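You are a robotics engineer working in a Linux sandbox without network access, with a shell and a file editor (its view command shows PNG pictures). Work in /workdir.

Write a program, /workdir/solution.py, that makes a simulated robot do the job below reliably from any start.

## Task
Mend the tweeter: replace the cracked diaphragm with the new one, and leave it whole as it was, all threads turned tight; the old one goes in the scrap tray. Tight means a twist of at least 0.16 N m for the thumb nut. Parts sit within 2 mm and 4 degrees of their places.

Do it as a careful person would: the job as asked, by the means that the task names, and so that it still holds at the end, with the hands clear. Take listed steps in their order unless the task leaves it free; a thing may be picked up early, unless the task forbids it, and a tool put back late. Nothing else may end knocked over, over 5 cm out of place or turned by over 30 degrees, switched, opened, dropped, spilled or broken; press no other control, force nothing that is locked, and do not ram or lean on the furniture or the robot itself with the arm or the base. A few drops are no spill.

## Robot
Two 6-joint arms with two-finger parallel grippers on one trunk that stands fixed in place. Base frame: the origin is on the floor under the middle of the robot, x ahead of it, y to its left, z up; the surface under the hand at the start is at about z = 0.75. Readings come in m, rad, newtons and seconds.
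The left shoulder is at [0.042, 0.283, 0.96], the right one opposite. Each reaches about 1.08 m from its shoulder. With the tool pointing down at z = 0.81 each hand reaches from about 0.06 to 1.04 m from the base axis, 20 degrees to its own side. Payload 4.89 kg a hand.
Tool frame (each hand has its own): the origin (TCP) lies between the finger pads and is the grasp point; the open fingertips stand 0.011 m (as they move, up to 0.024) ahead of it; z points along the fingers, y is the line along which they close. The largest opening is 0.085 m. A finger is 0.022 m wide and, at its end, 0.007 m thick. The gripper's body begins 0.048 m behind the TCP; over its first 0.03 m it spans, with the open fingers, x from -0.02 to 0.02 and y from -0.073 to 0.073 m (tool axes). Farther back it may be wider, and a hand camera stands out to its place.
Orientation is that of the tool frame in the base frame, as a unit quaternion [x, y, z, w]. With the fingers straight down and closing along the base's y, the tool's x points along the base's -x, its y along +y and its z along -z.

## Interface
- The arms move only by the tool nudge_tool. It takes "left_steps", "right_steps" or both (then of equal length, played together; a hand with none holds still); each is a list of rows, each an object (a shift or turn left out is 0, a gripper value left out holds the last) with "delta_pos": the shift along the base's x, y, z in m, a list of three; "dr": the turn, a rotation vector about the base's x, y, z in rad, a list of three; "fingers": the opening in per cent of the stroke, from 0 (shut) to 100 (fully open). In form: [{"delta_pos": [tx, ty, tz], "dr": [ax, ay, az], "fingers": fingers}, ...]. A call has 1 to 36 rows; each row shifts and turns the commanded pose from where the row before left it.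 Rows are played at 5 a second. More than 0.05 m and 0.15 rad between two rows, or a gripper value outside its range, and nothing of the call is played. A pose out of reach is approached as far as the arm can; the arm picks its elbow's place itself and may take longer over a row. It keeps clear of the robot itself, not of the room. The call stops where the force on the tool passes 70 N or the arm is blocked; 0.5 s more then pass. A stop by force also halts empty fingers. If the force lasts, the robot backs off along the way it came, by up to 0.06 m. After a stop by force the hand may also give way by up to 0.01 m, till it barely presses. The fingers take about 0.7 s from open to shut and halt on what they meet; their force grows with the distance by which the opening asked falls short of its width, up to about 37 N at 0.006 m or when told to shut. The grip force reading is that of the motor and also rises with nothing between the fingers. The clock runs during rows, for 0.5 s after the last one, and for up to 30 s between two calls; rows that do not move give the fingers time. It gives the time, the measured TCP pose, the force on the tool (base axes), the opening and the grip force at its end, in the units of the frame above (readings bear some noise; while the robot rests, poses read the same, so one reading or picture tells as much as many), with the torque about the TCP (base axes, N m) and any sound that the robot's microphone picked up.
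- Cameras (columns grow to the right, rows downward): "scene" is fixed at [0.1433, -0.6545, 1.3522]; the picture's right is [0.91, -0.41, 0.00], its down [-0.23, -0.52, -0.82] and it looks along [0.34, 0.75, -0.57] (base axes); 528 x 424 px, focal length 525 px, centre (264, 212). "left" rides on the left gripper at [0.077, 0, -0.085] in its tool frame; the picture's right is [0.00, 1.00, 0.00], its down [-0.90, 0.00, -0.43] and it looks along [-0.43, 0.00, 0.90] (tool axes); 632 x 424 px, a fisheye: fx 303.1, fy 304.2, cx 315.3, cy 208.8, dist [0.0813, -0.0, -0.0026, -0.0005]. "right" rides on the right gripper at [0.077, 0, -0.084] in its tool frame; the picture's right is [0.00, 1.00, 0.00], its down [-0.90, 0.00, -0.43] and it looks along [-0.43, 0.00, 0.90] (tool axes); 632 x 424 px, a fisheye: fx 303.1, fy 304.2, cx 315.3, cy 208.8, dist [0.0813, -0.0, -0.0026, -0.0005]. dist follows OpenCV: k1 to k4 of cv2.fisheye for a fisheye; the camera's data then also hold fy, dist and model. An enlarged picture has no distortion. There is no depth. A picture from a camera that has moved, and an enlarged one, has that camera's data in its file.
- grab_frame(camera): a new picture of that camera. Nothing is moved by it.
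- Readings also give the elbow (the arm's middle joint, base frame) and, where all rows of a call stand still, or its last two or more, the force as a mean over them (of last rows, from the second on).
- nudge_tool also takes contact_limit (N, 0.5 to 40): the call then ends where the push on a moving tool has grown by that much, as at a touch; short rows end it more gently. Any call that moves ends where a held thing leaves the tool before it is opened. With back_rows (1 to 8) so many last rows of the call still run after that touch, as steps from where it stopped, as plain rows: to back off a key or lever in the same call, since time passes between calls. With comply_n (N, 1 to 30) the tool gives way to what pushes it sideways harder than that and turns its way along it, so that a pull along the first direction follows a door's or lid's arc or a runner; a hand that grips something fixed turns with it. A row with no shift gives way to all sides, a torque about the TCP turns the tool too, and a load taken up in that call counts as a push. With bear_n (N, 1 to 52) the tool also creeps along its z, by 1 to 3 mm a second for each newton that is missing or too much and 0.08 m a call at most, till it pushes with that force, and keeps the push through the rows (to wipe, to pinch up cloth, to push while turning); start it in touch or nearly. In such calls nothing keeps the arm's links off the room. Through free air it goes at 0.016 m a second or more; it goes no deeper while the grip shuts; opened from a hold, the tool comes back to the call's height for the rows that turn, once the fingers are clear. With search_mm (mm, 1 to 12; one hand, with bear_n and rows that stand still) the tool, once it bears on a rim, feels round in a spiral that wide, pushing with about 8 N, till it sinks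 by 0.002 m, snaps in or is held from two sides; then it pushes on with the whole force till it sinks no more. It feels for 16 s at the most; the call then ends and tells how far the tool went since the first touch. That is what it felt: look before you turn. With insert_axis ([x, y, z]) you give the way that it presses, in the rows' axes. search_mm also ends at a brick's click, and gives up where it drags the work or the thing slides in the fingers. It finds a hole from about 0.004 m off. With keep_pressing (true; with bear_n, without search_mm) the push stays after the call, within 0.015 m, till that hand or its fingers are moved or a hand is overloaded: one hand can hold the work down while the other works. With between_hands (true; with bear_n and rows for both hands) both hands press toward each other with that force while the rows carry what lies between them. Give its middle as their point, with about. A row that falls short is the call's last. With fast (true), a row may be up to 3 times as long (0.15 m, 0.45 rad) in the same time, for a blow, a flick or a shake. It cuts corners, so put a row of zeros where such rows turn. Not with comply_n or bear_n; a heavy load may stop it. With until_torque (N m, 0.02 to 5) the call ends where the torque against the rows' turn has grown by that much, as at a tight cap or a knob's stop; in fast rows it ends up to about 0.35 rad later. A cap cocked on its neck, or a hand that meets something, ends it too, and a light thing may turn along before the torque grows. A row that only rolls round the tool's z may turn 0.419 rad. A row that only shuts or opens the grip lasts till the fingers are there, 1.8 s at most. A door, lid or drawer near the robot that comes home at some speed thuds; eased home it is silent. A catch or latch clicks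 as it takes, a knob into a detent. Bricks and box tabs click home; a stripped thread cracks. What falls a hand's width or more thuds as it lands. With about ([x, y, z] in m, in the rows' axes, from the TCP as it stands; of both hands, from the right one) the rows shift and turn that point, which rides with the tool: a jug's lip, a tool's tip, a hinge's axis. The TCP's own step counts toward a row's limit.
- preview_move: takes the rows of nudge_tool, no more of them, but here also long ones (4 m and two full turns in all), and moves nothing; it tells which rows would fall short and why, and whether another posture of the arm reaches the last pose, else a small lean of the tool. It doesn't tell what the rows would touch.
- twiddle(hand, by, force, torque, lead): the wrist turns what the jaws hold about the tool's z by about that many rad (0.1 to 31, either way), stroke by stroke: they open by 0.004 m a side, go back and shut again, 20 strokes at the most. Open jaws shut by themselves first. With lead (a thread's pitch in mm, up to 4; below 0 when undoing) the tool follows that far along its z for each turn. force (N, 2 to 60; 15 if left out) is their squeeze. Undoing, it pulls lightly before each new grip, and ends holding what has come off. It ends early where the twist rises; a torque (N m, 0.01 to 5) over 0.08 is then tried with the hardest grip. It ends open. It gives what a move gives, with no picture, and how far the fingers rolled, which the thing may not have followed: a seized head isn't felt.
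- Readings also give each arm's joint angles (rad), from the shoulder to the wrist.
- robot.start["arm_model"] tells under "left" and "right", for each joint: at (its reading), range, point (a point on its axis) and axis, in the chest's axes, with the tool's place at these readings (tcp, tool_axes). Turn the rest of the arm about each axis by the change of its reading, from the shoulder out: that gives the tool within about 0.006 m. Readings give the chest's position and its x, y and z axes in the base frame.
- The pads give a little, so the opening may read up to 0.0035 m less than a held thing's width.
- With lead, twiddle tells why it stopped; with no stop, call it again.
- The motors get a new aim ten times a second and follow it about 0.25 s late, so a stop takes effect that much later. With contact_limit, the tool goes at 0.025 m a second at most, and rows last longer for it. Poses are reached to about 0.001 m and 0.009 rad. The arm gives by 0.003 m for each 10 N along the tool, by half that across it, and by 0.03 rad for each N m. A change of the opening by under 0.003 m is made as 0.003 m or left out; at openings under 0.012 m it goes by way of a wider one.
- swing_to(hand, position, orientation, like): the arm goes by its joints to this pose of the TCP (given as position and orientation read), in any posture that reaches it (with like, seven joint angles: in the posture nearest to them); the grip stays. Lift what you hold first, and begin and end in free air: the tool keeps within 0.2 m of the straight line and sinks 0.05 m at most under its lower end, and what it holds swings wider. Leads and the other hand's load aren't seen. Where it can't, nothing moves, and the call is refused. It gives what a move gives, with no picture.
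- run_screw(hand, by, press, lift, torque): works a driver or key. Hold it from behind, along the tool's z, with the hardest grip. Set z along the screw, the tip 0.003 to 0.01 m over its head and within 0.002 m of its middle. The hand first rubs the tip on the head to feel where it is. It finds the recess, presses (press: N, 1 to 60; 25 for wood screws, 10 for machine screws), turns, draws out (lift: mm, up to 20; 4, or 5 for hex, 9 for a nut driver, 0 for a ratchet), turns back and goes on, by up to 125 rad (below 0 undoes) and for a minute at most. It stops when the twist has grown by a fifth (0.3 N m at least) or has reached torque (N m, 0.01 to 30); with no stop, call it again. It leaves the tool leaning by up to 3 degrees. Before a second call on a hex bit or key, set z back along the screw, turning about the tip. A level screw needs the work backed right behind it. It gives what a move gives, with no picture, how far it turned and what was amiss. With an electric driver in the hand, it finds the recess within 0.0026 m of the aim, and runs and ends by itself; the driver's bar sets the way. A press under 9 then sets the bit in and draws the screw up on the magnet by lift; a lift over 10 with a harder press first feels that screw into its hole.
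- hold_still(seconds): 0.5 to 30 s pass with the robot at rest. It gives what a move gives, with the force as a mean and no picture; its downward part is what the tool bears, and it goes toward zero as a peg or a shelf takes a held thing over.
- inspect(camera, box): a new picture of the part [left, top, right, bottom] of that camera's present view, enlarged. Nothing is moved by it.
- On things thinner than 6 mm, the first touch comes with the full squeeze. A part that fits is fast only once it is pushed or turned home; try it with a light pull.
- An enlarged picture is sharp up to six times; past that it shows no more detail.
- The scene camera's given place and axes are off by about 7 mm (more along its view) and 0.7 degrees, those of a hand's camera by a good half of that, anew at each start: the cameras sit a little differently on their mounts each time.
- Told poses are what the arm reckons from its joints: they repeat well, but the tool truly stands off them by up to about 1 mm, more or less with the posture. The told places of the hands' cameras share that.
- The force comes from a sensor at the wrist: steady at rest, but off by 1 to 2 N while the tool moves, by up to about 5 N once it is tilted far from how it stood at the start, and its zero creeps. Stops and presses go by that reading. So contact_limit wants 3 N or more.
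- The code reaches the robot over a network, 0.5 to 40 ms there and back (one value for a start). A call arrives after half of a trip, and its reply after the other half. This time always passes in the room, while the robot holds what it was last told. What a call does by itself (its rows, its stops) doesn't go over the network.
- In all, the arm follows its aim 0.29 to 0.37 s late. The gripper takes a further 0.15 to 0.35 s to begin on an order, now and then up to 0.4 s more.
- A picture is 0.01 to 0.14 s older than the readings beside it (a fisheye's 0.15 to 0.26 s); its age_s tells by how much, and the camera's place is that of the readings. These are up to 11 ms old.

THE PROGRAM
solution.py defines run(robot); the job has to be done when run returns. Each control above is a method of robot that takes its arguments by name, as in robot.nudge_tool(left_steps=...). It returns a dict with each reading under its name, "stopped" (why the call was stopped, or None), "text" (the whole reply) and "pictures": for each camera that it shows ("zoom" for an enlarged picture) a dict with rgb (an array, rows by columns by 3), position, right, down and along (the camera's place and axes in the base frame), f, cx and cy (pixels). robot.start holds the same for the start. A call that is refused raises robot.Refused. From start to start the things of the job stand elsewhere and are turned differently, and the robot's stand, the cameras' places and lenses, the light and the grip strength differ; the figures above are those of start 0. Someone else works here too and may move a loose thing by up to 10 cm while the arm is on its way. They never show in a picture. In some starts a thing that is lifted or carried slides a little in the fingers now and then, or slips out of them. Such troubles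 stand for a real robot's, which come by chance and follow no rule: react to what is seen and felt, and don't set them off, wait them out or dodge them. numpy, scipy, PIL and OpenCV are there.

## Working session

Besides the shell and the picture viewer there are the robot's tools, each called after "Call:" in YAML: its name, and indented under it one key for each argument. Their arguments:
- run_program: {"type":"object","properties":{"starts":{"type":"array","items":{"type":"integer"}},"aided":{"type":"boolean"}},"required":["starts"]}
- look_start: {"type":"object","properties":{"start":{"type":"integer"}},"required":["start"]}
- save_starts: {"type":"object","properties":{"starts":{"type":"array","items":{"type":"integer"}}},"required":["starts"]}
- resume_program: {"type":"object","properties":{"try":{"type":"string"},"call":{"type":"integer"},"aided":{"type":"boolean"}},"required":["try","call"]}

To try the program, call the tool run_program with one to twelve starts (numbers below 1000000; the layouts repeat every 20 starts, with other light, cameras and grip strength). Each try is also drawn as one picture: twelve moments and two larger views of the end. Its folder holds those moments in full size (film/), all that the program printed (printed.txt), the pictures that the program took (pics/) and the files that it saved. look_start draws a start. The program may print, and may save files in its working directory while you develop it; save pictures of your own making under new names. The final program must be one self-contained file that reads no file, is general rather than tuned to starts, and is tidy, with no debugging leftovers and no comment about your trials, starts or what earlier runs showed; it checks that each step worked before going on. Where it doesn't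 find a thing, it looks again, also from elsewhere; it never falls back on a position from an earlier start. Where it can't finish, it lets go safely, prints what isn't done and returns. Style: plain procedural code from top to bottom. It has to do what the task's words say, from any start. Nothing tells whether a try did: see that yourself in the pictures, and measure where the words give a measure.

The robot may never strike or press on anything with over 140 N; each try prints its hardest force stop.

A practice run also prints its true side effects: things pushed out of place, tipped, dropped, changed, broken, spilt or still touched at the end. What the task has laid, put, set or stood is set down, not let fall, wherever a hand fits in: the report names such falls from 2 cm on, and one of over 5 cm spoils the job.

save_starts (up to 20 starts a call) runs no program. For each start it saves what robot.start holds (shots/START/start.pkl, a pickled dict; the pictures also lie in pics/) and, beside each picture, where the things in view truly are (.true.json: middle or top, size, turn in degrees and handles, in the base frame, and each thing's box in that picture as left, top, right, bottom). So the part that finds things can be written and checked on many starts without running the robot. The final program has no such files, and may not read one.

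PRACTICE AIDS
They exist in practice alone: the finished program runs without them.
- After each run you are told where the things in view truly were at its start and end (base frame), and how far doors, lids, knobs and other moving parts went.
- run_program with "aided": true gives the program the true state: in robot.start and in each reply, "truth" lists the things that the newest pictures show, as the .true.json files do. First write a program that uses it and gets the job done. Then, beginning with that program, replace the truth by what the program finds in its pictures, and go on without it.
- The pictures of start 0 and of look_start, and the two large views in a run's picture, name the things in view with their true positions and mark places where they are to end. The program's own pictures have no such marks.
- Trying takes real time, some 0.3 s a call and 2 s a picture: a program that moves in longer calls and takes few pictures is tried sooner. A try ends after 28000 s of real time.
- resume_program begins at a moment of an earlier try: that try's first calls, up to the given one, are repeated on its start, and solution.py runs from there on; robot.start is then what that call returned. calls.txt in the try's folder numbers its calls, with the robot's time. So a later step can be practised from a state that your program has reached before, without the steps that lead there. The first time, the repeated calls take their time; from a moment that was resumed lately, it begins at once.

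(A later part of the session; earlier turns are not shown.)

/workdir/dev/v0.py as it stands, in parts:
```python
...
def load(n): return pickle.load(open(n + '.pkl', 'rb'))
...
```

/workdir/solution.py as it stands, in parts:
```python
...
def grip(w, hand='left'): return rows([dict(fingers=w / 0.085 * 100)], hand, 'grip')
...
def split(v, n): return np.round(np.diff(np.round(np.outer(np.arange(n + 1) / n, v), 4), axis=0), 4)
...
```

View /workdir/pics/m.png

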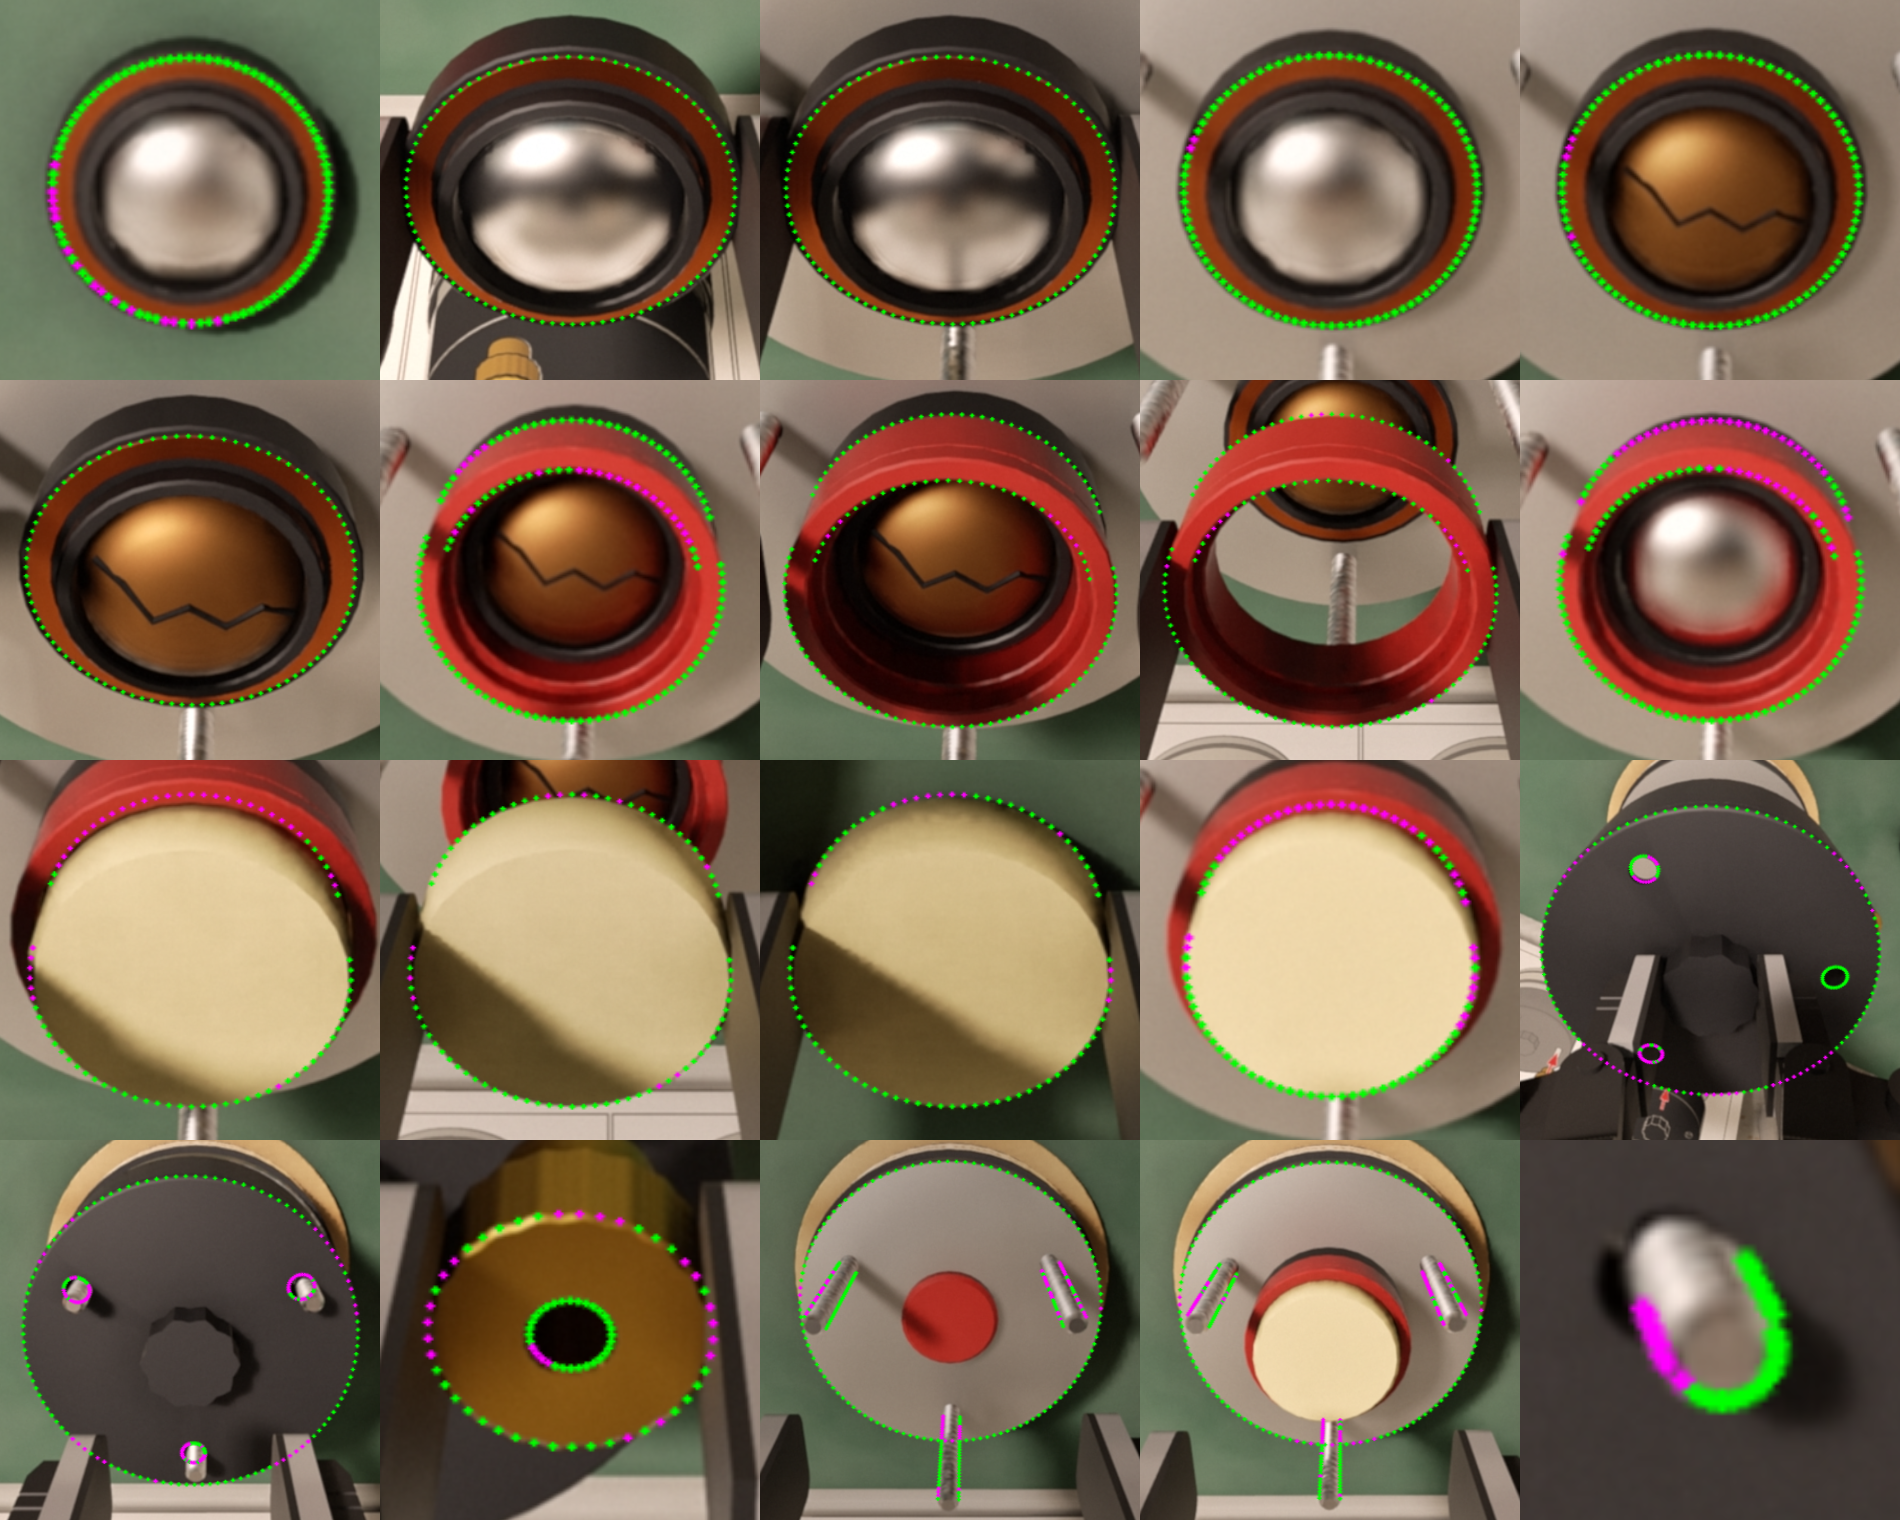

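```bash
cd /workdir/dev; cat > s.py <<'EOF'
"""Mend the tweeter: swap its cracked diaphragm for the new one and close it up tight.

The left hand does the work and its camera does the looking. Lengths are in metres and
angles in radians. A pose is six numbers in the base frame: the middle of a part's
underside, and a rotation vector.
"""
from itertools import combinations
from types import SimpleNamespace

import cv2
import numpy as np
from scipy.optimize import least_squares
from scipy.spatial.transform import Rotation

DOWN = Rotation.from_quat([0, 1, 0, 0])
UP = np.array([0.0, 0.0, 1.0])
X, Y, Z, ROLL, PITCH, YAW = np.eye(6)
FULL_OPENING = 0.085
FINGER_REACH = 0.0241
WRIST = 2.85
ZOOM_BOX = [165, 70, 465, 370]
VANTAGES = [(0.40, 0.10), (0.40, -0.12), (0.40, 0.34), (0.55, 0.10), (0.28, 0.10)]

# Heights over the mat.
SURVEY = 0.35
HOVER = 0.16
CLEAR = 0.108
STUD_TOP = 0.088
KNOB_TOP = 0.087
THREAD_START = 0.0825
TRAY_FLOOR = 0.004

STUDS = [0.037 * np.array([np.cos(a), np.sin(a), 0]) for a in np.radians([0, 120, 240])]
LEAD = 0.001 / (2 * np.pi)
TIGHT = 0.22
TRIES = 6

PARTS = {
    "nut": SimpleNamespace(radius=0.0115, width=0.0228, grasp=0.0365, seat=0.076, miss=0.0055),
    "cover": SimpleNamespace(radius=0.05, width=0.0276, grasp=0.0635, seat=0.038, miss=0.0175),
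    "pad": SimpleNamespace(radius=0.021, width=0.042, grasp=0.028, seat=0.058, miss=0.004),
    "ring": SimpleNamespace(radius=0.025, width=0.05, grasp=0.024, seat=0.048, miss=0.004),
    "cracked diaphragm": SimpleNamespace(radius=0.025, width=0.05, grasp=0.023, seat=0.038, miss=0.005),
    "new diaphragm": SimpleNamespace(radius=0.025, width=0.05, grasp=0.023, seat=0.038, miss=0.005),
}

ANY = (0.0, 0.0, 0.0)
ORANGE = (1.0, -0.3, -0.7)
MIDDLE = np.zeros(3)
RIMS = {
    "nut": [(0.0114, 0.021, "all", MIDDLE, ANY), (0.0033, 0.021, "all", MIDDLE, ANY)],
    "cover": [(0.0495, 0.038, "all", MIDDLE, ANY)] + [(0.0037, 0.038, "all", at, ANY) for at in STUDS],
    "pad": [(0.0205, 0.013, "far", MIDDLE, ANY), (0.0209, 0.0, "near", MIDDLE, ANY)],
    "ring": [(0.0249, 0.014, "far", MIDDLE, ANY), (0.0214, 0.014, "near", MIDDLE, ANY), (0.025, 0.0, "near", MIDDLE, ANY)],
    "cracked diaphragm": [(0.0237, 0.0107, "all", MIDDLE, ORANGE)],
    "new diaphragm": [(0.0237, 0.0107, "all", MIDDLE, ORANGE)],
    "magnet": [(0.0502, 0.038, "all", MIDDLE, ANY)],
    "stud": [(0.0027, STUD_TOP, "far", MIDDLE, ANY)],
}
POSTS = {
    "magnet": [(0.003, 0.042, 0.087, at) for at in STUDS],
    "stud": [(0.0031, 0.077, 0.087, MIDDLE)],
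}
COLOURS = {
    "nut": [(0.0075, 0.021, (20, 70), (0.3, 1))],
    "cover": [(0.024, 0.038, (-180, 180), (0, 0.45))],
    "pad": [(0.012, 0.013, (25, 90), (0.1, 0.65))],
    "ring": [(0.0232, 0.014, (-25, 14), (0.45, 1))],
    "cracked diaphragm": [(0.0225, 0.0107, (0, 40), (0.45, 1)), (0.007, 0.016, (10, 55), (0.42, 1))],
    "new diaphragm": [(0.0225, 0.0107, (0, 40), (0.45, 1)), (0.007, 0.016, (-180, 180), (0, 0.38))],
    "magnet": [(0.045, 0.038, (-180, 180), (0, 0.35))],
    "stud": [],
}


class Trouble(Exception):
    """A step did not work."""


# ---------------------------------------------------------------- pictures

def camera(picture, mount):
    axes = np.array([picture["right"], picture["down"], picture["along"]]).T
    return picture["position"] + axes @ mount[:3], axes @ Rotation.from_rotvec(mount[3:]).as_matrix()


def project(picture, mount, points):
    eye, axes = camera(picture, mount)
    x, y, z = np.moveaxis((points - eye) @ axes, -1, 0)
    if picture.get("model") == "fisheye":
        off_axis = np.hypot(x, y) + 1e-9
        angle = np.minimum(np.arctan2(off_axis, z), 1.5)
        scale = angle * np.polyval([*picture["dist"][::-1], 1], angle ** 2) / off_axis
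    else:
        scale = 1 / np.maximum(z, 1e-3)
    return np.stack([picture["cx"] + picture["f"] * scale * x,
                     picture["cy"] + picture.get("fy", picture["f"]) * scale * y], -1)


def sample(picture, pixels):
    pixels = pixels.astype(np.float32)
    return cv2.remap(picture["rgb"].astype(np.float32), pixels[..., 0], pixels[..., 1], cv2.INTER_LINEAR)


def plan_view(picture, mount, centre, cells, cell):
    steps = np.arange(-cells, cells + 1) * cell
    points = centre + np.stack(np.meshgrid(steps, steps, [0.0], indexing="ij"), -1)[:, :, 0]
    return sample(picture, project(picture, mount, points)), points


def hue_and_saturation(rgb):
    hsv = cv2.cvtColor(rgb.astype(np.float32) / 255, cv2.COLOR_RGB2HSV)
    return (hsv[..., 0] + 180) % 360 - 180, hsv[..., 1]


def placed(pose, points):
    return pose[:3] + points @ Rotation.from_rotvec(pose[3:]).as_matrix().T


def spokes(count):
    angles = np.linspace(0, 2 * np.pi, count, endpoint=False)
    return np.stack([np.cos(angles), np.sin(angles), 0 * angles], -1)


def circle_scores(picture, mount, centre, span, radius, cell):
    margin = int(radius / cell) + 3
    view, points = plan_view(picture, mount, centre, int(span / cell) + margin, cell)
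    dx, dy = np.gradient(cv2.GaussianBlur(np.sqrt(view + 4), (0, 0), 0.8), axis=(0, 1))
    contrast = (dx * dx + dy * dy).sum(axis=2) + 0.03
    i, j = np.mgrid[-margin:margin + 1, -margin:margin + 1]
    circle = np.maximum(0, 1 - np.abs(np.hypot(i, j) - radius / cell) / 1.5)
    circle = circle / circle.sum() * np.exp(2j * np.arctan2(j, i))
    scores = (cv2.filter2D((dx * dx - dy * dy).sum(axis=2) / contrast, -1, circle.real.copy())
              + cv2.filter2D(2 * (dx * dy).sum(axis=2) / contrast, -1, circle.imag.copy()))
    return scores[margin:-margin, margin:-margin], points[margin:-margin, margin:-margin]


def colours(picture, mount, kind, pose):
    seen = []
    for radius, height, _, _ in COLOURS[kind]:
        rgb = sample(picture, project(picture, mount, placed(pose, radius * spokes(36) + height * UP))[None])
        seen.append([value.item() for value in hue_and_saturation(np.median(rgb, axis=1)[None])])
    return seen


def colours_match(picture, mount, kind, pose):
    return all(hues[0] <= hue <= hues[1] and saturations[0] <= saturation <= saturations[1]
               for (hue, saturation), (_, _, hues, saturations) in zip(colours(picture, mount, kind, pose), COLOURS[kind]))


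def outline(kind, pose, eye):
    eye = Rotation.from_rotvec(pose[3:]).inv().apply(eye - pose[:3])
    points, tangents, tints = [], [], []
    for radius, height, side, at, tint in RIMS[kind]:
        out = spokes(int(np.clip(radius * 4000, 32, 120)))
        rim = at + height * UP + radius * out
        near = np.sum((eye - rim) * out, axis=1) > 0
        keep = {"all": near | ~near, "near": near, "far": ~near}[side]
        points += list(rim[keep])
        tangents += list(np.cross(UP, out[keep]))
        tints += [tint] * keep.sum()
    for radius, low, high, at in POSTS.get(kind, []):
        across = np.cross(UP, eye - at)
        for sign in (1, -1):
            for height in np.arange(low, high, 0.0012):
                points.append(at + height * UP + sign * radius * across / np.linalg.norm(across))
                tangents.append(sign * UP)
                tints.append(ANY)
    return np.array(points), np.array(tangents), np.array(tints)


def edges(picture, mount, kind, pose, reach):
    eye = camera(picture, mount)[0]
    points, tangents, tints = outline(kind, pose, eye)
    pixels = project(picture, mount, placed(pose, points))
    along = project(picture, mount, placed(pose, points + 1e-4 * tangents)) - pixels
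    normals = along[:, ::-1] * [-1, 1] / np.linalg.norm(along, axis=1)[:, None]
    per_metre = picture["f"] / np.linalg.norm(placed(pose, points) - eye, axis=1)[:, None]
    offsets = np.arange(-reach, reach + 5e-5, 1e-4)
    profiles = sample(picture, pixels[:, None] + (normals * per_metre)[:, None] * offsets[None, :, None])
    slopes = -np.gradient(cv2.GaussianBlur(np.sqrt(profiles + 4), (0, 1), 1.5), axis=1)
    strength = np.where(tints.any(axis=1)[:, None], np.einsum("ijk,ik->ij", slopes, tints), np.linalg.norm(slopes, axis=2))
    best = strength.argmax(axis=1)
    seen = (best > 1) & (best < len(offsets) - 2) & (strength.max(axis=1) > 0.04)
    return points, pixels + normals * per_metre * offsets[best][:, None], normals / per_metre, seen


def fit(picture, mount, kind, pose, free):
    free = np.array(free)
    for reach in (0.0025, 0.0015, 0.0012):
        points, found, normals, seen = edges(picture, mount, kind, pose, reach)
        if seen.sum() < 12:
            return 0.0, pose

        def misfit(change):
            pixels = project(picture, mount, placed(pose + change @ free, points[seen]))
            return 1000 * np.sum((pixels - found[seen]) * normals[seen], axis=1)

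        result = least_squares(misfit, np.zeros(len(free)), loss="cauchy", f_scale=0.3, x_scale="jac", ftol=1e-4, max_nfev=15)
        pose = pose + result.x @ free
    return np.sum(np.abs(result.fun) < 0.4) / len(points), pose


def hole_angle(picture, mount, pose):
    radius, height = RIMS["cover"][1][:2]
    scores, _ = circle_scores(picture, mount, pose[:3] + height * UP, 0.04, radius, 0.0005)
    cells = np.round(np.linalg.norm(STUDS[0]) * spokes(360)[:, :2] / 0.0005).astype(int) + len(scores) // 2
    degrees = scores[cells[:, 0], cells[:, 1]].reshape(3, 120).sum(axis=0).argmax()
    return pose[5] + (np.radians(degrees) - pose[5] + np.pi / 3) % (2 * np.pi / 3) - np.pi / 3


def sightings(picture, mount, kind, guess, span, free=()):
    radius, height = RIMS[kind][0][:2]
    cell = 0.001 if span > 0.03 else 0.0004
    scores, points = circle_scores(picture, mount, guess[:3] + height * UP, span, radius, cell)
    peaks = (scores == cv2.dilate(scores, np.ones((7, 7)))) & (scores > 0.15)
    found = []
    for point in points[peaks][np.argsort(-scores[peaks])][:30]:
        pose = np.r_[point - height * UP, guess[3:]]
        if len(found) >= 6 or not colours_match(picture, mount, kind, pose):
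            continue
        if kind == "cover":
            pose[5] = hole_angle(picture, mount, pose)
        turns = [YAW] if kind in ("cover", "magnet") else []
        quality, pose = fit(picture, mount, kind, pose, [X, Y, *turns, *free])
        if quality > 0.45 and colours_match(picture, mount, kind, pose):
            found.append((quality, pose))
    found.sort(key=lambda sighting: -sighting[0])
    return [(quality, pose) for n, (quality, pose) in enumerate(found)
            if all(np.linalg.norm(pose[:2] - other[:2]) > radius for _, other in found[:n])]


# ---------------------------------------------------------------- the arm

def tcp(job, hand="left"):
    return np.array(job.now[hand + "_position"])


def attitude(job, hand="left"):
    return Rotation.from_quat(job.now[hand + "_orientation"])


def heading(job):
    x, y, _ = attitude(job).apply([0, 1, 0])
    return np.arctan2(-x, y)


def wrist(job):
    return job.now["left_joint angles"][6]


def upright(yaw=0.0):
    return Rotation.from_rotvec(yaw * UP) * DOWN


def close_look(job):
    return job.robot.inspect(camera="left", box=ZOOM_BOX)["pictures"]["zoom"]


def wide_look(job):
    return job.robot.grab_frame(camera="left")["pictures"]["left"]


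def play(job, rows, hand="left", **limits):
    for first in range(0, len(rows), 36):
        job.now = job.robot.nudge_tool(**{hand + "_steps": rows[first:first + 36]}, **limits)
        if job.held and job.now["left_finger_gap"] < PARTS[job.held].width - 0.0025:
            job.held = None
            raise Trouble("it slipped out of the fingers")
        if job.now["stopped"]:
            break
    return job.now["stopped"]


def shares(total, count):
    return np.diff(np.outer(np.linspace(0, 1, count + 1), total).round(4), axis=0).round(4).tolist()


def fingers(opening):
    return {"fingers": 100 * opening / FULL_OPENING}


def shift(job, by, turn=(0, 0, 0), step=0.04, rest=0, hand="left", **limits):
    count = int(max(1, np.ceil(np.linalg.norm(by) / step), np.ceil(np.linalg.norm(turn) / 0.14)))
    rows = [{"delta_pos": a, "dr": b} for a, b in zip(shares(by, count), shares(turn, count))]
    return play(job, rows + [{"delta_pos": [0, 0, 0]}] * rest, hand, **limits)


def move(job, to, facing, hand="left", **options):
    turn = (facing * attitude(job, hand).inv()).as_rotvec()
    if shift(job, to - tcp(job, hand), turn, hand=hand, **options):
        raise Trouble("the arm was stopped on its way")


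def lower(job, height, step, limit):
    return shift(job, (height - tcp(job)[2]) * UP, step=step, contact_limit=limit)


def roll_rows(angle, step=0.41):
    return [{"dr": share} for share in shares(angle * UP, int(abs(angle) / step) + 1)]


def swivel(job, yaw):
    angle = (wrist(job) + yaw - heading(job) + np.pi) % (2 * np.pi) - np.pi - wrist(job)
    if abs(angle) > 0.1:
        play(job, roll_rows(angle))


def travel(job, point, height, yaw=0.0, rest=2):
    level = job.floor + height
    if tcp(job)[2] < level - 0.003:
        shift(job, (level - tcp(job)[2]) * UP, step=0.025)
    swivel(job, yaw)
    if tcp(job)[2] > level + 0.003:
        move(job, np.r_[point[:2], tcp(job)[2]], upright(yaw))
    move(job, np.r_[point[:2], level], upright(yaw), rest=rest)


def align(job, point):
    for tolerance in (0.0004, 0.0004, 0.00045, 0.0005, 0.00055, 0.0006, 0.0007):
        error = np.r_[point[:2] - tcp(job)[:2], 0]
        if np.linalg.norm(error) < tolerance:
            break
        shift(job, error * (1 if np.linalg.norm(error) > 0.0015 else 0.6))


def squeeze(job, kind):
    play(job, [fingers(PARTS[kind].width - 0.004)])
    if abs(job.now["left_finger_gap"] - PARTS[kind].width) > 0.0025:
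        release(job, kind)
        raise Trouble("the fingers did not close on it")
    job.held = kind


def release(job, kind):
    job.held = None
    play(job, [fingers(PARTS[kind].width + 0.01)])


# ---------------------------------------------------------------- finding things

def stud_pose(job, n):
    return np.r_[placed(job.tweeter, STUDS[n]), 0, 0, 0]


def pose_of_studs(points, floor):
    centre = points[:, :2].mean(axis=0)
    yaw = np.angle(np.sum(((points[:, :2] - centre) @ [1, 1j]) ** 3)) / 3
    return np.r_[centre, floor, 0, 0, yaw]


def nut_triangle(job, picture, around, span):
    guess = np.r_[around[:2], job.floor + PARTS["nut"].seat, 0, 0, 0]
    nuts = [pose[:3] for _, pose in sightings(picture, job.mount, "nut", guess, span)]
    side = np.linalg.norm(STUDS[0] - STUDS[1])
    for trio in combinations(nuts, 3):
        if all(abs(np.linalg.norm(a - b) - side) < 0.005 for a, b in combinations(trio, 2)):
            return np.array(trio)
    return None


def find_tweeter(job):
    for vantage in VANTAGES:
        travel(job, vantage, SURVEY)
        nuts = nut_triangle(job, wide_look(job), tcp(job), 0.3)
        if nuts is None:
            continue
        travel(job, nuts.mean(axis=0), HOVER)
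        nuts = nut_triangle(job, close_look(job), tcp(job), 0.07)
        if nuts is not None:
            job.tweeter = pose_of_studs(nuts, job.floor)
            return
    raise Trouble("the tweeter was not found")


def feel_height(job):
    travel(job, job.tweeter, HOVER, rest=0)
    play(job, [fingers(0)])
    expected = job.floor + KNOB_TOP + FINGER_REACH
    if not lower(job, expected + 0.012, 0.003, 4) and not lower(job, expected - 0.02, 0.001, 4):
        raise Trouble("the cover's knob was not felt")
    job.floor = job.tweeter[2] = tcp(job)[2] - FINGER_REACH - KNOB_TOP
    shift(job, 0.04 * UP)
    play(job, [fingers(FULL_OPENING)])


def calibrate(job):
    pictures = []
    for height, yaw in ((0.2, 0), (0.15, 1.57), (0.15, -1.57), (0.15, 0)):
        travel(job, job.tweeter, height, yaw)
        pictures.append(close_look(job))
    top = RIMS["nut"][0][1] * UP
    level = job.floor + PARTS["nut"].seat
    nuts = np.array([stud_pose(job, n)[:2] for n in range(3)])
    for _ in range(2):
        marks = []
        for picture in pictures:
            for n in range(3):
                for _, pose in sightings(picture, job.mount, "nut", np.r_[nuts[n], level, 0, 0, 0], 0.016)[:1]:
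                    marks.append((picture, n, project(picture, job.mount, pose[:3] + top)))
        if len(marks) < 9:
            raise Trouble("the nuts were not seen well enough to calibrate the camera")

        def misfit(unknowns):
            mount, points = unknowns[:6], np.c_[unknowns[6:].reshape(3, 2), [level] * 3] + top
            errors = [project(picture, mount, points[n]) - pixel for picture, n, pixel in marks]
            return np.r_[np.ravel(errors), mount[:3] / 0.02, mount[3:] / 0.04]

        result = least_squares(misfit, np.r_[job.mount, nuts.ravel()], loss="soft_l1", x_scale=0.001)
        job.mount, nuts = result.x[:6], result.x[6:].reshape(3, 2)
    if np.median(np.abs(result.fun)) > 1:
        raise Trouble("the camera's views do not agree")
    job.tweeter = pose_of_studs(nuts, job.floor)


def look_from_above(job, kind, guess, span, free=()):
    for offset, height in (((0, 0), HOVER), ((-0.02, 0.015), HOVER + 0.02), ((0.01, -0.02), HOVER + 0.04)):
        travel(job, guess[:2] + offset, height)
        for _, pose in sightings(close_look(job), job.mount, kind, guess, span, free):
            return pose
    return None


def search(job, kind, around):
    guess = np.r_[around[:2], job.floor, 0, 0, 0]
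    for vantage, height in [(around, HOVER + 0.05)] + [(vantage, SURVEY) for vantage in VANTAGES[:3]]:
        travel(job, vantage, height)
        found = sightings(wide_look(job), job.mount, kind, np.r_[vantage[:2], guess[2:]], 0.35)
        for _, pose in sorted(found, key=lambda sighting: np.linalg.norm(sighting[1][:2] - around[:2])):
            pose = look_from_above(job, kind, pose, 0.02)
            if pose is not None:
                return pose
    return None


def find(job, kind, last):
    pose = None if last is None else look_from_above(job, kind, last, 0.012)
    if pose is None:
        pose = search(job, kind, job.tweeter if last is None else last)
    if pose is None:
        raise Trouble("it was not found")
    return pose


def find_tray(job):
    for vantage, height in [(tcp(job), tcp(job)[2] - job.floor)] + [(vantage, SURVEY) for vantage in VANTAGES[:3]]:
        travel(job, vantage, height)
        view, points = plan_view(wide_look(job), job.mount, np.r_[vantage[:2], job.floor + 0.024], 200, 0.002)
        hue, saturation = hue_and_saturation(view)
        red = ((hue > -25) & (hue < 14) & (saturation > 0.4)).astype(np.uint8)
        red = cv2.morphologyEx(red, cv2.MORPH_OPEN, np.ones((7, 7)))
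        for contour in cv2.findContours(red, cv2.RETR_EXTERNAL, cv2.CHAIN_APPROX_SIMPLE)[0]:
            (j, i), sides, _ = cv2.minAreaRect(contour)
            if 0.09 < 0.002 * min(sides) and 0.002 * max(sides) < 0.135 and cv2.contourArea(contour) > 0.7 * np.prod(sides):
                return np.r_[points[round(i), round(j), :2], job.floor + TRAY_FLOOR]
    raise Trouble("the scrap tray was not found")


def free_spot(job, kind):
    radius = PARTS[kind].radius
    for height in (HOVER, HOVER + 0.1):
        travel(job, job.tweeter, height)
        view, points = plan_view(wide_look(job), job.mount, job.tweeter[:3], 170, 0.002)
        hue, saturation = hue_and_saturation(cv2.GaussianBlur(view, (0, 0), 1))
        mat = ((hue > 65) & (saturation > 0.1)).astype(np.uint8)
        mat = cv2.morphologyEx(mat, cv2.MORPH_CLOSE, np.ones((3, 3)))
        distance = np.linalg.norm(points - job.tweeter[:3], axis=2)
        for gap in (0.03, 0.02):
            size = [2 * int((radius + room) / 0.002) + 1 for room in (gap, gap / 2)]
            free = cv2.erode(mat, cv2.getStructuringElement(cv2.MORPH_ELLIPSE, size), borderValue=0) > 0
            free &= distance > radius + 0.07 + gap
            if free.any():
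                return points[free][distance[free].argmin()]
    raise Trouble("there is no free place on the mat")


def in_hand(job):
    kind = job.held
    guess = np.r_[tcp(job) + attitude(job).apply(job.grip), 0, 0, heading(job) + job.twist]
    tilt = np.r_[0, 0, 0, attitude(job).apply([0, 1, 0])]
    for _, pose in sightings(close_look(job), job.mount, kind, guess, 0.012, [Z] if kind == "nut" else [Z, tilt]):
        job.grip = attitude(job).inv().apply(pose[:3] - tcp(job))
        job.twist = pose[5] - heading(job)
        return pose
    raise Trouble("it is not seen between the fingers")


# ---------------------------------------------------------------- handling

def on_tweeter(job, pose):
    return pose[2] > job.floor + 0.03 and np.linalg.norm(pose[:2] - job.tweeter[:2]) < 0.06


def reach_for(job, kind, pose):
    part = PARTS[kind]
    yaw = pose[5] if kind == "cover" else 0.0
    play(job, [fingers(part.width + 0.011)])
    travel(job, pose, HOVER, yaw, rest=0)
    if kind == "nut" and on_tweeter(job, pose):
        play(job, roll_rows(-WRIST - wrist(job)))
    if lower(job, pose[2] + part.grasp, 0.005, 5):
        raise Trouble("the fingers met something on the way down")
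    align(job, pose)
    job.grip, job.twist = np.array([0, 0, part.grasp]), 0.0


def unscrew(job):
    for stroke in range(10):
        squeeze(job, "nut")
        play(job, roll_rows(WRIST - wrist(job)))
        if stroke >= 6:
            height = tcp(job)[2]
            if not shift(job, 0.008 * UP, step=0.001, contact_limit=5):
                return
            shift(job, (height - tcp(job)[2]) * UP)
        release(job, "nut")
        play(job, roll_rows(-WRIST - wrist(job)) + [{"delta_pos": [0, 0, 2 * WRIST * LEAD]}])
    raise Trouble("it does not come off its stud")


def fetch(job, kind, last):
    pose = find(job, kind, last)
    reach_for(job, kind, pose)
    if kind == "nut" and on_tweeter(job, pose):
        unscrew(job)
    else:
        squeeze(job, kind)
    if on_tweeter(job, pose) and lower(job, job.floor + CLEAR + PARTS[kind].grasp, 0.005, 12):
        raise Trouble("it is stuck")


def carry(job, point, yaw=0.0):
    travel(job, point, CLEAR + job.grip[2], yaw, rest=0)


def hold_over(job, target):
    pose = in_hand(job)
    turn = np.r_[-pose[3:5], 0] if np.linalg.norm(pose[3:5]) > 0.035 else np.zeros(3)
    if job.held == "cover" and len(target) == 6:
        turn[2] = (target[5] - pose[5] + np.pi / 3) % (2 * np.pi / 3) - np.pi / 3
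    offset = Rotation.from_rotvec(turn).apply(tcp(job) - pose[:3])
    shift(job, np.r_[target[:2], pose[2]] + offset - tcp(job), turn)
    return target[:3] + offset


def set_down(job, spot):
    kind = job.held
    carry(job, spot, heading(job) if kind == "cover" else 0.0)
    shift(job, (spot[2] + 0.05 + job.grip[2] - tcp(job)[2]) * UP, rest=2)
    goal = hold_over(job, spot)
    if lower(job, goal[2] + 0.005, 0.005, 4) or not lower(job, goal[2] - 0.005, 0.001, 3):
        raise Trouble("it did not land where it should")
    pose = np.r_[spot, 0, 0, heading(job) + job.twist]
    release(job, kind)
    shift(job, (job.floor + HOVER - tcp(job)[2]) * UP, step=0.025)
    return pose


def insert(job, target):
    part = PARTS[job.held]
    yaw = target[5] - job.twist if job.held == "cover" else 0.0
    carry(job, target, yaw)
    if job.held == "nut":
        play(job, roll_rows(WRIST - wrist(job)))
    shift(job, np.zeros(3), rest=1)
    goal = hold_over(job, target)
    if lower(job, goal[2] + part.miss + 0.003, 0.004, 4):
        raise Trouble("it met something on the way down")
    for ring in ([np.zeros(3)], 0.0009 * spokes(4), 0.0017 * spokes(8)):
        shift(job, np.zeros(3), rest=1)
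        goal = hold_over(job, target)
        for offset in ring:
            align(job, goal + offset)
            touched = lower(job, goal[2] - 0.003, 0.001, 4)
            if touched and tcp(job)[2] < goal[2] + 0.0017:
                return
            shift(job, (goal[2] + part.miss + 0.002 - tcp(job)[2]) * UP, step=0.003)
    raise Trouble("it does not go into its place")


def turn_nut(job, step, torque):
    start = wrist(job)
    stopped = play(job, roll_rows(-WRIST - start, step), until_torque=torque)
    return stopped, start - wrist(job)


def wind_back(job, sink):
    release(job, "nut")
    play(job, roll_rows(WRIST - wrist(job)) + [{"delta_pos": [0, 0, -sink]}])
    squeeze(job, "nut")


def screw_on(job):
    shift(job, -0.001 * UP)
    _, turned = turn_nut(job, 0.41, 0.1)
    total = turned
    height = tcp(job)[2]
    if not shift(job, 0.004 * UP, step=0.001, contact_limit=5):
        raise Trouble("it did not catch the thread")
    shift(job, (height - tcp(job)[2]) * UP)
    for _ in range(10):
        wind_back(job, turned * LEAD)
        stopped, turned = turn_nut(job, 0.41 if total < 26 else 0.16, 0.1)
        total += turned
        if stopped:
            break
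    for _ in range(3):
        wind_back(job, turned * LEAD)
        play(job, [fingers(0)])
        stopped, turned = turn_nut(job, 0.05, TIGHT)
        total += turned
        if stopped:
            break
    release(job, "nut")
    if not stopped or total < 30:
        raise Trouble("it did not run down tight")


# ---------------------------------------------------------------- the job

def recover(job):
    if not job.held:
        play(job, [fingers(min(FULL_OPENING, job.now["left_finger_gap"] + 0.006))])
    if tcp(job)[2] < job.floor + HOVER:
        shift(job, (job.floor + HOVER - tcp(job)[2]) * UP, step=0.005, contact_limit=15)


def persist(job, what, step, *arguments):
    for _ in range(TRIES):
        try:
            return step(job, *arguments)
        except Trouble as why:
            print(f"{what}: {why}")
            recover(job)
    raise Trouble(f"could not {what}")


def seated(job, kind, n=0):
    base = stud_pose(job, n) if kind == "nut" else job.tweeter
    return base + PARTS[kind].seat * Z


def find_magnet(job):
    pose = look_from_above(job, "magnet", job.tweeter, 0.02)
    if pose is None:
        raise Trouble("the magnet was not seen")
    job.tweeter = pose


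def take_off(job, kind, n=0):
    if not job.held:
        job.spot = free_spot(job, kind)
        fetch(job, kind, seated(job, kind, n))
    job.parked[kind, n] = set_down(job, job.spot)


def scrap(job):
    kind = "cracked diaphragm"
    if not job.held:
        job.spot = find_tray(job)
        fetch(job, kind, seated(job, kind))
    carry(job, job.spot)
    job.spot = find_tray(job)
    pose = set_down(job, job.spot)
    if look_from_above(job, kind, pose, 0.025) is None:
        raise Trouble("it is not seen in the tray")


def put_on(job, kind):
    if not job.held:
        find_magnet(job)
        fetch(job, kind, job.parked.get((kind, 0)))
    insert(job, seated(job, kind))
    release(job, kind)
    shift(job, (job.floor + HOVER - tcp(job)[2]) * UP, step=0.025)
    if look_from_above(job, kind, seated(job, kind), 0.004) is None:
        raise Trouble("it is not seen in its place")


def put_nut_on(job, n):
    if not job.held:
        job.stud = look_from_above(job, "stud", stud_pose(job, n), 0.004)
        if job.stud is None:
            raise Trouble("the stud was not seen")
        fetch(job, "nut", job.parked["nut", n])
    insert(job, job.stud + THREAD_START * Z)
    screw_on(job)
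    shift(job, (job.floor + HOVER - tcp(job)[2]) * UP, step=0.025)


def get_ready(job):
    for hand in ("left", "right"):
        shift(job, max(0.0, job.floor + SURVEY - tcp(job, hand)[2]) * UP, hand=hand)
    move(job, np.array([0.40, -0.42, job.floor + SURVEY]), DOWN, hand="right")
    find_tweeter(job)
    feel_height(job)
    calibrate(job)


def run(robot):
    job = SimpleNamespace(robot=robot, now=robot.start, mount=np.zeros(6), floor=0.76, held=None, parked={})
    steps = [("find the tweeter", get_ready)]
    steps += [(f"undo nut {n + 1}", take_off, "nut", n) for n in range(3)]
    steps += [(f"take off the {kind}", take_off, kind) for kind in ("cover", "pad", "ring")]
    steps += [("scrap the cracked diaphragm", scrap)]
    steps += [(f"fit the {kind}", put_on, kind) for kind in ("new diaphragm", "ring", "pad", "cover")]
    steps += [(f"tighten nut {n + 1}", put_nut_on, n) for n in range(3)]
    try:
        while steps:
            persist(job, *steps[0])
            steps.pop(0)
    except (Trouble, robot.Refused) as why:
        print(f"Stopped: {why}. Not done: " + "; ".join(step[0] for step in steps))
        return
    travel(job, job.tweeter, SURVEY)
    print("The tweeter is mended.")
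EOF
cat > dbg.py <<'EOF'


# ======== debugging wrapper ========
import pickle as _pickle, time as _time, functools as _ft
np.set_printoptions(precision=4, suppress=True, linewidth=200)
_D = SimpleNamespace(n=0, truth=None, job=None, stack=[], log=open('log.txt', 'w'))
_NAME = {'nut': 'thumb nut', 'cover': 'tweeter cover', 'pad': 'damping pad', 'ring': 'spacer ring', 'magnet': 'tweeter magnet', 'stud': 'tweeter magnet'}
def _log(*a): print(*a, file=_D.log, flush=True)
class _Proxy:
    def __init__(s, r): s.r = r; s.start = r.start; s.Refused = r.Refused
    def __getattr__(s, name):
        f = getattr(s.r, name)
        def g(**kw):
            out = f(**kw)
            if out.get('truth'): _D.truth = out['truth']
            if name in ('inspect', 'grab_frame'):
                p = list(out['pictures'].values())[0]
                _D.n += 1; p['n'] = _D.n
                q = {k: v for k, v in p.items() if k != 'rgb'}
                j = _D.job
                q.update(truth=out.get('truth'), now={k: v for k, v in j.now.items() if k.startswith(('left', 't')) and k not in ('text', 'truth')}, mount=j.mount, floor=j.floor, held=j.held, stack=list(_D.stack), png=cv2.imencode('.jpg', p['rgb'][:, :, ::-1], [cv2.IMWRITE_JPEG_QUALITY, 97, cv2.IMWRITE_JPEG_SAMPLING_FACTOR, cv2.IMWRITE_JPEG_SAMPLING_FACTOR_444])[1])
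                _pickle.dump(q, open(f'p{_D.n:03d}.pkl', 'wb'))
                _log(f'   pic {_D.n} {name}')
            else:
                rows = kw.get('left_steps') or kw.get('right_steps') or []
                d = np.sum([x.get('delta_pos', [0, 0, 0]) for x in rows] or [[0, 0, 0]], 0); w = np.sum([x.get('dr', [0, 0, 0]) for x in rows] or [[0, 0, 0]], 0)
                fg = [round(x['fingers'] * 0.85, 1) for x in rows if 'fingers' in x]
                ex = [l[:160] for l in out['text'].split('\n') if not l.startswith(('t:', 'left_', 'right_', 'chest', 'left joints', 'right joints')) and l != out['stopped']]
                _log(f"  {'/'.join(_D.stack[-2:]):22s} t={out['t']:.1f} d={(d * 1e3).round(1)} w={w.round(3)} {fg or ''} {[v for k, v in kw.items() if 'steps' not in k] or ''} -> p={np.array(out['left_position'])} q6={out['left_joint angles'][6]} F={out['left_contact_force']} Tz={out['left_wrist_torque'][2]} gap={out['left_finger_gap']} g={out['left_gripper_force']}", ('STOP ' + out['stopped'][:140]) if out['stopped'] else '', ex or '')
            return out
        return g
def _wrap(name, show=False):
    f = globals()[name]
    @_ft.wraps(f)
    def g(job, *a, **k):
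        _D.job = job; _D.stack.append(name)
        if show: _log('==', name, [x for x in a if isinstance(x, (str, int))], 't', job.now['t'])
        try: return f(job, *a, **k)
        except Trouble as e:
            if not hasattr(e, 'logged'): _log('TROUBLE in', '/'.join(_D.stack), e); e.logged = 1
            raise
        finally: _D.stack.pop()
    globals()[name] = g
for _n in ('get_ready', 'take_off', 'scrap', 'put_on', 'put_nut_on'):
    _wrap(_n, True)
for _n in 'find_tweeter feel_height calibrate look_from_above search find_tray free_spot in_hand reach_for unscrew fetch carry hold_over set_down insert screw_on wind_back recover align squeeze release find_magnet'.split():
    if _n in globals(): _wrap(_n)
_sightings = sightings
def sightings(picture, mount, kind, guess, span, free=()):
    t0 = _time.process_time()
    out = _sightings(picture, mount, kind, guess, span, free)
    _pickle.dump(dict(n=picture.get('n'), mount=mount, kind=kind, guess=guess, span=span, free=free, out=out, stack=list(_D.stack)), open('sight.pkl', 'ab'))
    ts = [t for t in _D.truth or [] if t['name'] == _NAME.get(kind, kind) and 'centre' in t]
    s = ''
    for q, pose in out[:3]:
        s += f' | q={q:.2f} {pose[:3]} {np.degrees(pose[3:]).round(1)} col={np.round(colours(picture, mount, kind, pose), 2).ravel()}'
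        if ts:
            t = min(ts, key=lambda t: np.linalg.norm(np.array(t['centre']) - pose[:3]))
            s += f" err={((pose[:3] - [*t['centre'][:2], t['foot_top_z'][0]]) * 1e3).round(1)} yaw={t['yaw'] + 90} tilt={t['tilt']}"
    if not out: s = ' NONE truth ' + str([(t['centre'], t['tilt']) for t in ts])
    if 'calibrate' not in _D.stack or not out: _log(f'   see {kind} pic {picture.get("n")} {_time.process_time() - t0:.2f}s', s)
    return out
_run = run
def run(robot):
    _run(_Proxy(robot))
    print('t', _D.job.now['t'], 'floor', round(_D.job.floor, 4), 'mount', _D.job.mount)
EOF
cat > mkd.sh <<'EOF'
#!/bin/bash
cat /workdir/dev/s.py /workdir/dev/dbg.py "$@" > /workdir/solution.py
EOF
cat > t7.py <<'EOF'
import sys; sys.dont_write_bytecode = True
from s import *
import s, json, pickle, time
np.set_printoptions(precision=4, suppress=True, linewidth=180)
M = json.load(open('mounts.json'))
L = lambda n: pickle.load(open('/workdir/runs/' + n + '.pkl', 'rb'))
for st in (5, 3, 10):
    job = SimpleNamespace(mount=np.zeros(6), floor=0.76)
    p = L(f'011_start{st}/wide'); t0 = time.time()
    print(nut_triangle(job, p, p['tcp'], 0.3), time.time() - t0)
    print([(round(q, 2), a[:3]) for q, a in sightings(p, job.mount, 'nut', np.r_[p['tcp'][:2], 0.836, 0, 0, 0], 0.3)])
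    for k in ('new diaphragm', 'cracked diaphragm', 'ring', 'pad', 'cover', 'nut'):
        t0 = time.time(); print(k, [(round(q, 2), a[:3]) for q, a in sightings(p, np.array(M[str(st)]), k, np.r_[p['tcp'][:2], 0.76, 0, 0, 0], 0.35)], round(time.time() - t0, 2))
    s.travel = lambda *a, **k: None; s.wide_look = lambda job: p
    job.now = {'left_position': p['tcp']}; job.mount = np.array(M[str(st)])
    job.tweeter = np.r_[[t['centre'] for t in L(f'011_start{st}/cal0')['truth'] if t['name'] == 'tweeter cover'][0][:2], 0.76, 0, 0, 0]
    print('tray', find_tray(job) - job.tweeter[:3], 'spots', [free_spot(job, k) - job.tweeter[:3] for k in ('nut', 'cover', 'ring')])
EOF
python3 t7.py
```

```text
None 0.21055865287780762
[(np.float64(0.49), array([ 0.5408, -0.0828,  0.836 ])), (np.float64(0.47), array([ 0.5047, -0.0406,  0.836 ]))]
new diaphragm [(np.float64(0.5), array([0.4354, 0.0029, 0.76  ]))] 0.15
cracked diaphragm [] 0.14
ring [] 0.12
pad [] 0.23
cover [] 0.68
nut [] 0.25
tray [-0.017  -0.2436  0.004 ] spots [array([-0.06 , -0.094,  0.   ]), array([-0.002,  0.15 ,  0.   ]), array([-0.016,  0.124,  0.   ])]
None 0.17526507377624512
[(np.float64(0.52), array([0.4802, 0.1709, 0.836 ]))]
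new diaphragm [] 0.12
cracked diaphragm [] 0.11
ring [] 0.11
pad [] 0.29
cover [] 0.57
nut [] 0.21
tray [-0.018  -0.2458  0.004 ] spots [array([-0.06 , -0.094,  0.   ]), array([-0.002,  0.15 ,  0.   ]), array([-0.016,  0.124,  0.   ])]
None 0.17607522010803223
[(np.float64(0.47), array([0.3763, 0.1302, 0.836 ]))]
new diaphragm [(np.float64(0.5), array([ 0.385 , -0.0011,  0.76  ]))] 0.12
cracked diaphragm [] 0.11
ring [] 0.09
pad [(np.float64(0.57), array([0.5372, 0.1664, 0.76  ])), (np.float64(0.46), array([ 0.3796, -0.0009,  0.76  ]))] 0.3
cover [] 0.58
nut [] 0.23
tray [-0.0168 -0.2441  0.004 ] spots [array([-0.06 , -0.094,  0.   ]), array([-0.002,  0.15 ,  0.   ]), array([-0.016,  0.124,  0.   ])]
```

```bash
cd /workdir/dev; python3 - <<'EOF'
s = open('s.py').read()
s = s.replace('''def edges(picture, mount, kind, pose, reach):''', '''def edges(picture, mount, kind, pose, unit, reach):''')
s = s.replace('''    per_metre = picture["f"] / np.linalg.norm(placed(pose, points) - eye, axis=1)[:, None]
    offsets = np.arange(-reach, reach + 5e-5, 1e-4)
    profiles = sample(picture, pixels[:, None] + (normals * per_metre)[:, None] * offsets[None, :, None])''',
'''    scale = unit * picture["f"] / np.linalg.norm(placed(pose, points) - eye, axis=1)[:, None]
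    offsets = np.linspace(-reach, reach, 6 * reach + 1)
    profiles = sample(picture, pixels[:, None] + (normals * scale)[:, None] * offsets[None, :, None])''')
s = s.replace("pixels + normals * per_metre * offsets[best][:, None], normals / per_metre, seen", "pixels + normals * scale * offsets[best][:, None], normals / scale, seen")
s = s.replace('''    for reach in (0.0025, 0.0015, 0.0012):
        points, found, normals, seen = edges(picture, mount, kind, pose, reach)''', '''    pixel = np.linalg.norm(pose[:3] - picture["position"]) / picture["f"]
    unit = np.sqrt(0.0003 * max(pixel, 0.0003))
    for reach in (8, 5, 4):
        points, found, normals, seen = edges(picture, mount, kind, pose, unit, reach)''')
s = s.replace("return 1000 * np.sum((pixels - found[seen])", "return np.sum((pixels - found[seen])").replace('loss="cauchy", f_scale=0.3,', 'loss="cauchy",').replace("np.abs(result.fun) < 0.4)", "np.abs(result.fun) < 1.3)")
open('s.py', 'w').write(s)
EOF
python3 t7.py | sed 's/np.float64//g; s/array//g'
```

```text
[[0.3738 0.0936 0.836 ]
 [0.4277 0.1257 0.836 ]
 [0.3733 0.1573 0.836 ]] 0.1696462631225586
[((0.74), ([0.3738, 0.0936, 0.836 ])), ((0.66), ([0.4277, 0.1257, 0.836 ])), ((0.57), ([0.3733, 0.1573, 0.836 ])), ((0.52), ([ 0.5246, -0.0132,  0.836 ])), ((0.51), ([0.5363, 0.026 , 0.836 ])), ((0.49), ([0.2086, 0.4145, 0.836 ]))]
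new diaphragm [((0.5), ([0.4344, 0.0022, 0.76  ]))] 0.15
cracked diaphragm [] 0.14
ring [] 0.11
pad [((0.46), ([0.1909, 0.4753, 0.76  ])), ((0.46), ([0.6319, 0.2806, 0.76  ]))] 0.22
cover [] 0.65
nut [((0.58), ([0.6294, 0.0369, 0.76  ])), ((0.48), ([ 0.595 , -0.1314,  0.76  ])), ((0.47), ([ 0.6202, -0.0543,  0.76  ]))] 0.23
tray [-0.017  -0.2436  0.004 ] spots [([-0.06 , -0.094,  0.   ]), ([-0.002,  0.15 ,  0.   ]), ([-0.016,  0.124,  0.   ])]
[[0.4803 0.1711 0.836 ]
 [0.4262 0.14   0.836 ]
 [0.4262 0.2035 0.836 ]] 0.17529726028442383
[((0.71), ([0.4803, 0.1711, 0.836 ])), ((0.65), ([0.4262, 0.14  , 0.836 ])), ((0.62), ([0.4262, 0.2035, 0.836 ]))]
new diaphragm [((0.48), ([0.4845, 0.0474, 0.76  ]))] 0.12
cracked diaphragm [] 0.11
ring [] 0.11
pad [((0.56), ([0.6529, 0.2524, 0.76  ])), ((0.47), ([0.4656, 0.1836, 0.76  ]))] 0.3
cover [((0.47), ([0.4351, 0.1742, 0.76  ]))] 0.53
nut [((0.58), ([0.715 , 0.0989, 0.76  ])), ((0.57), ([0.6742, 0.0651, 0.76  ])), ((0.49), ([0.6532, 0.0146, 0.76  ])), ((0.49), ([0.704 , 0.0106, 0.76  ])), ((0.47), ([0.5162, 0.1859, 0.76  ]))] 0.17
tray [-0.018  -0.2458  0.004 ] spots [([-0.06 , -0.094,  0.   ]), ([-0.002,  0.15 ,  0.   ]), ([-0.016,  0.124,  0.   ])]
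[[0.3764 0.1301 0.836 ]
 [0.3204 0.098  0.836 ]
 [0.3207 0.1628 0.836 ]] 0.1098933219909668
[((0.82), ([0.3764, 0.1301, 0.836 ])), ((0.74), ([0.3204, 0.098 , 0.836 ])), ((0.68), ([0.3207, 0.1628, 0.836 ])), ((0.51), ([0.5315, 0.0461, 0.836 ])), ((0.47), ([ 0.5073, -0.0883,  0.836 ])), ((0.47), ([ 0.4886, -0.0169,  0.836 ]))]
new diaphragm [((0.47), ([ 0.3849, -0.0013,  0.76  ]))] 0.13
cracked diaphragm [] 0.11
ring [] 0.1
pad [((0.52), ([ 0.5172, -0.1023,  0.76  ])), ((0.52), ([0.5379, 0.167 , 0.76  ])), ((0.48), ([ 0.5478, -0.1581,  0.76  ])), ((0.47), ([0.5412, 0.1908, 0.76  ])), ((0.45), ([ 0.3792, -0.0008,  0.76  ]))] 0.25
cover [] 0.58
nut [((0.56), ([ 0.5357, -0.0494,  0.76  ])), ((0.55), ([0.5861, 0.0297, 0.76  ])), ((0.52), ([ 0.5101, -0.083 ,  0.76  ])), ((0.45), ([0.522 , 0.0606, 0.76  ]))] 0.22
tray [-0.0168 -0.2441  0.004 ] spots [([-0.06 , -0.094,  0.   ]), ([-0.002,  0.15 ,  0.   ]), ([-0.016,  0.124,  0.   ])]
```

```bash
cd /workdir/dev; sed -i 's/if quality > 0.45 and/if quality > 0.42 and/' s.py; bash mkd.sh
```

```text
(no output)
```

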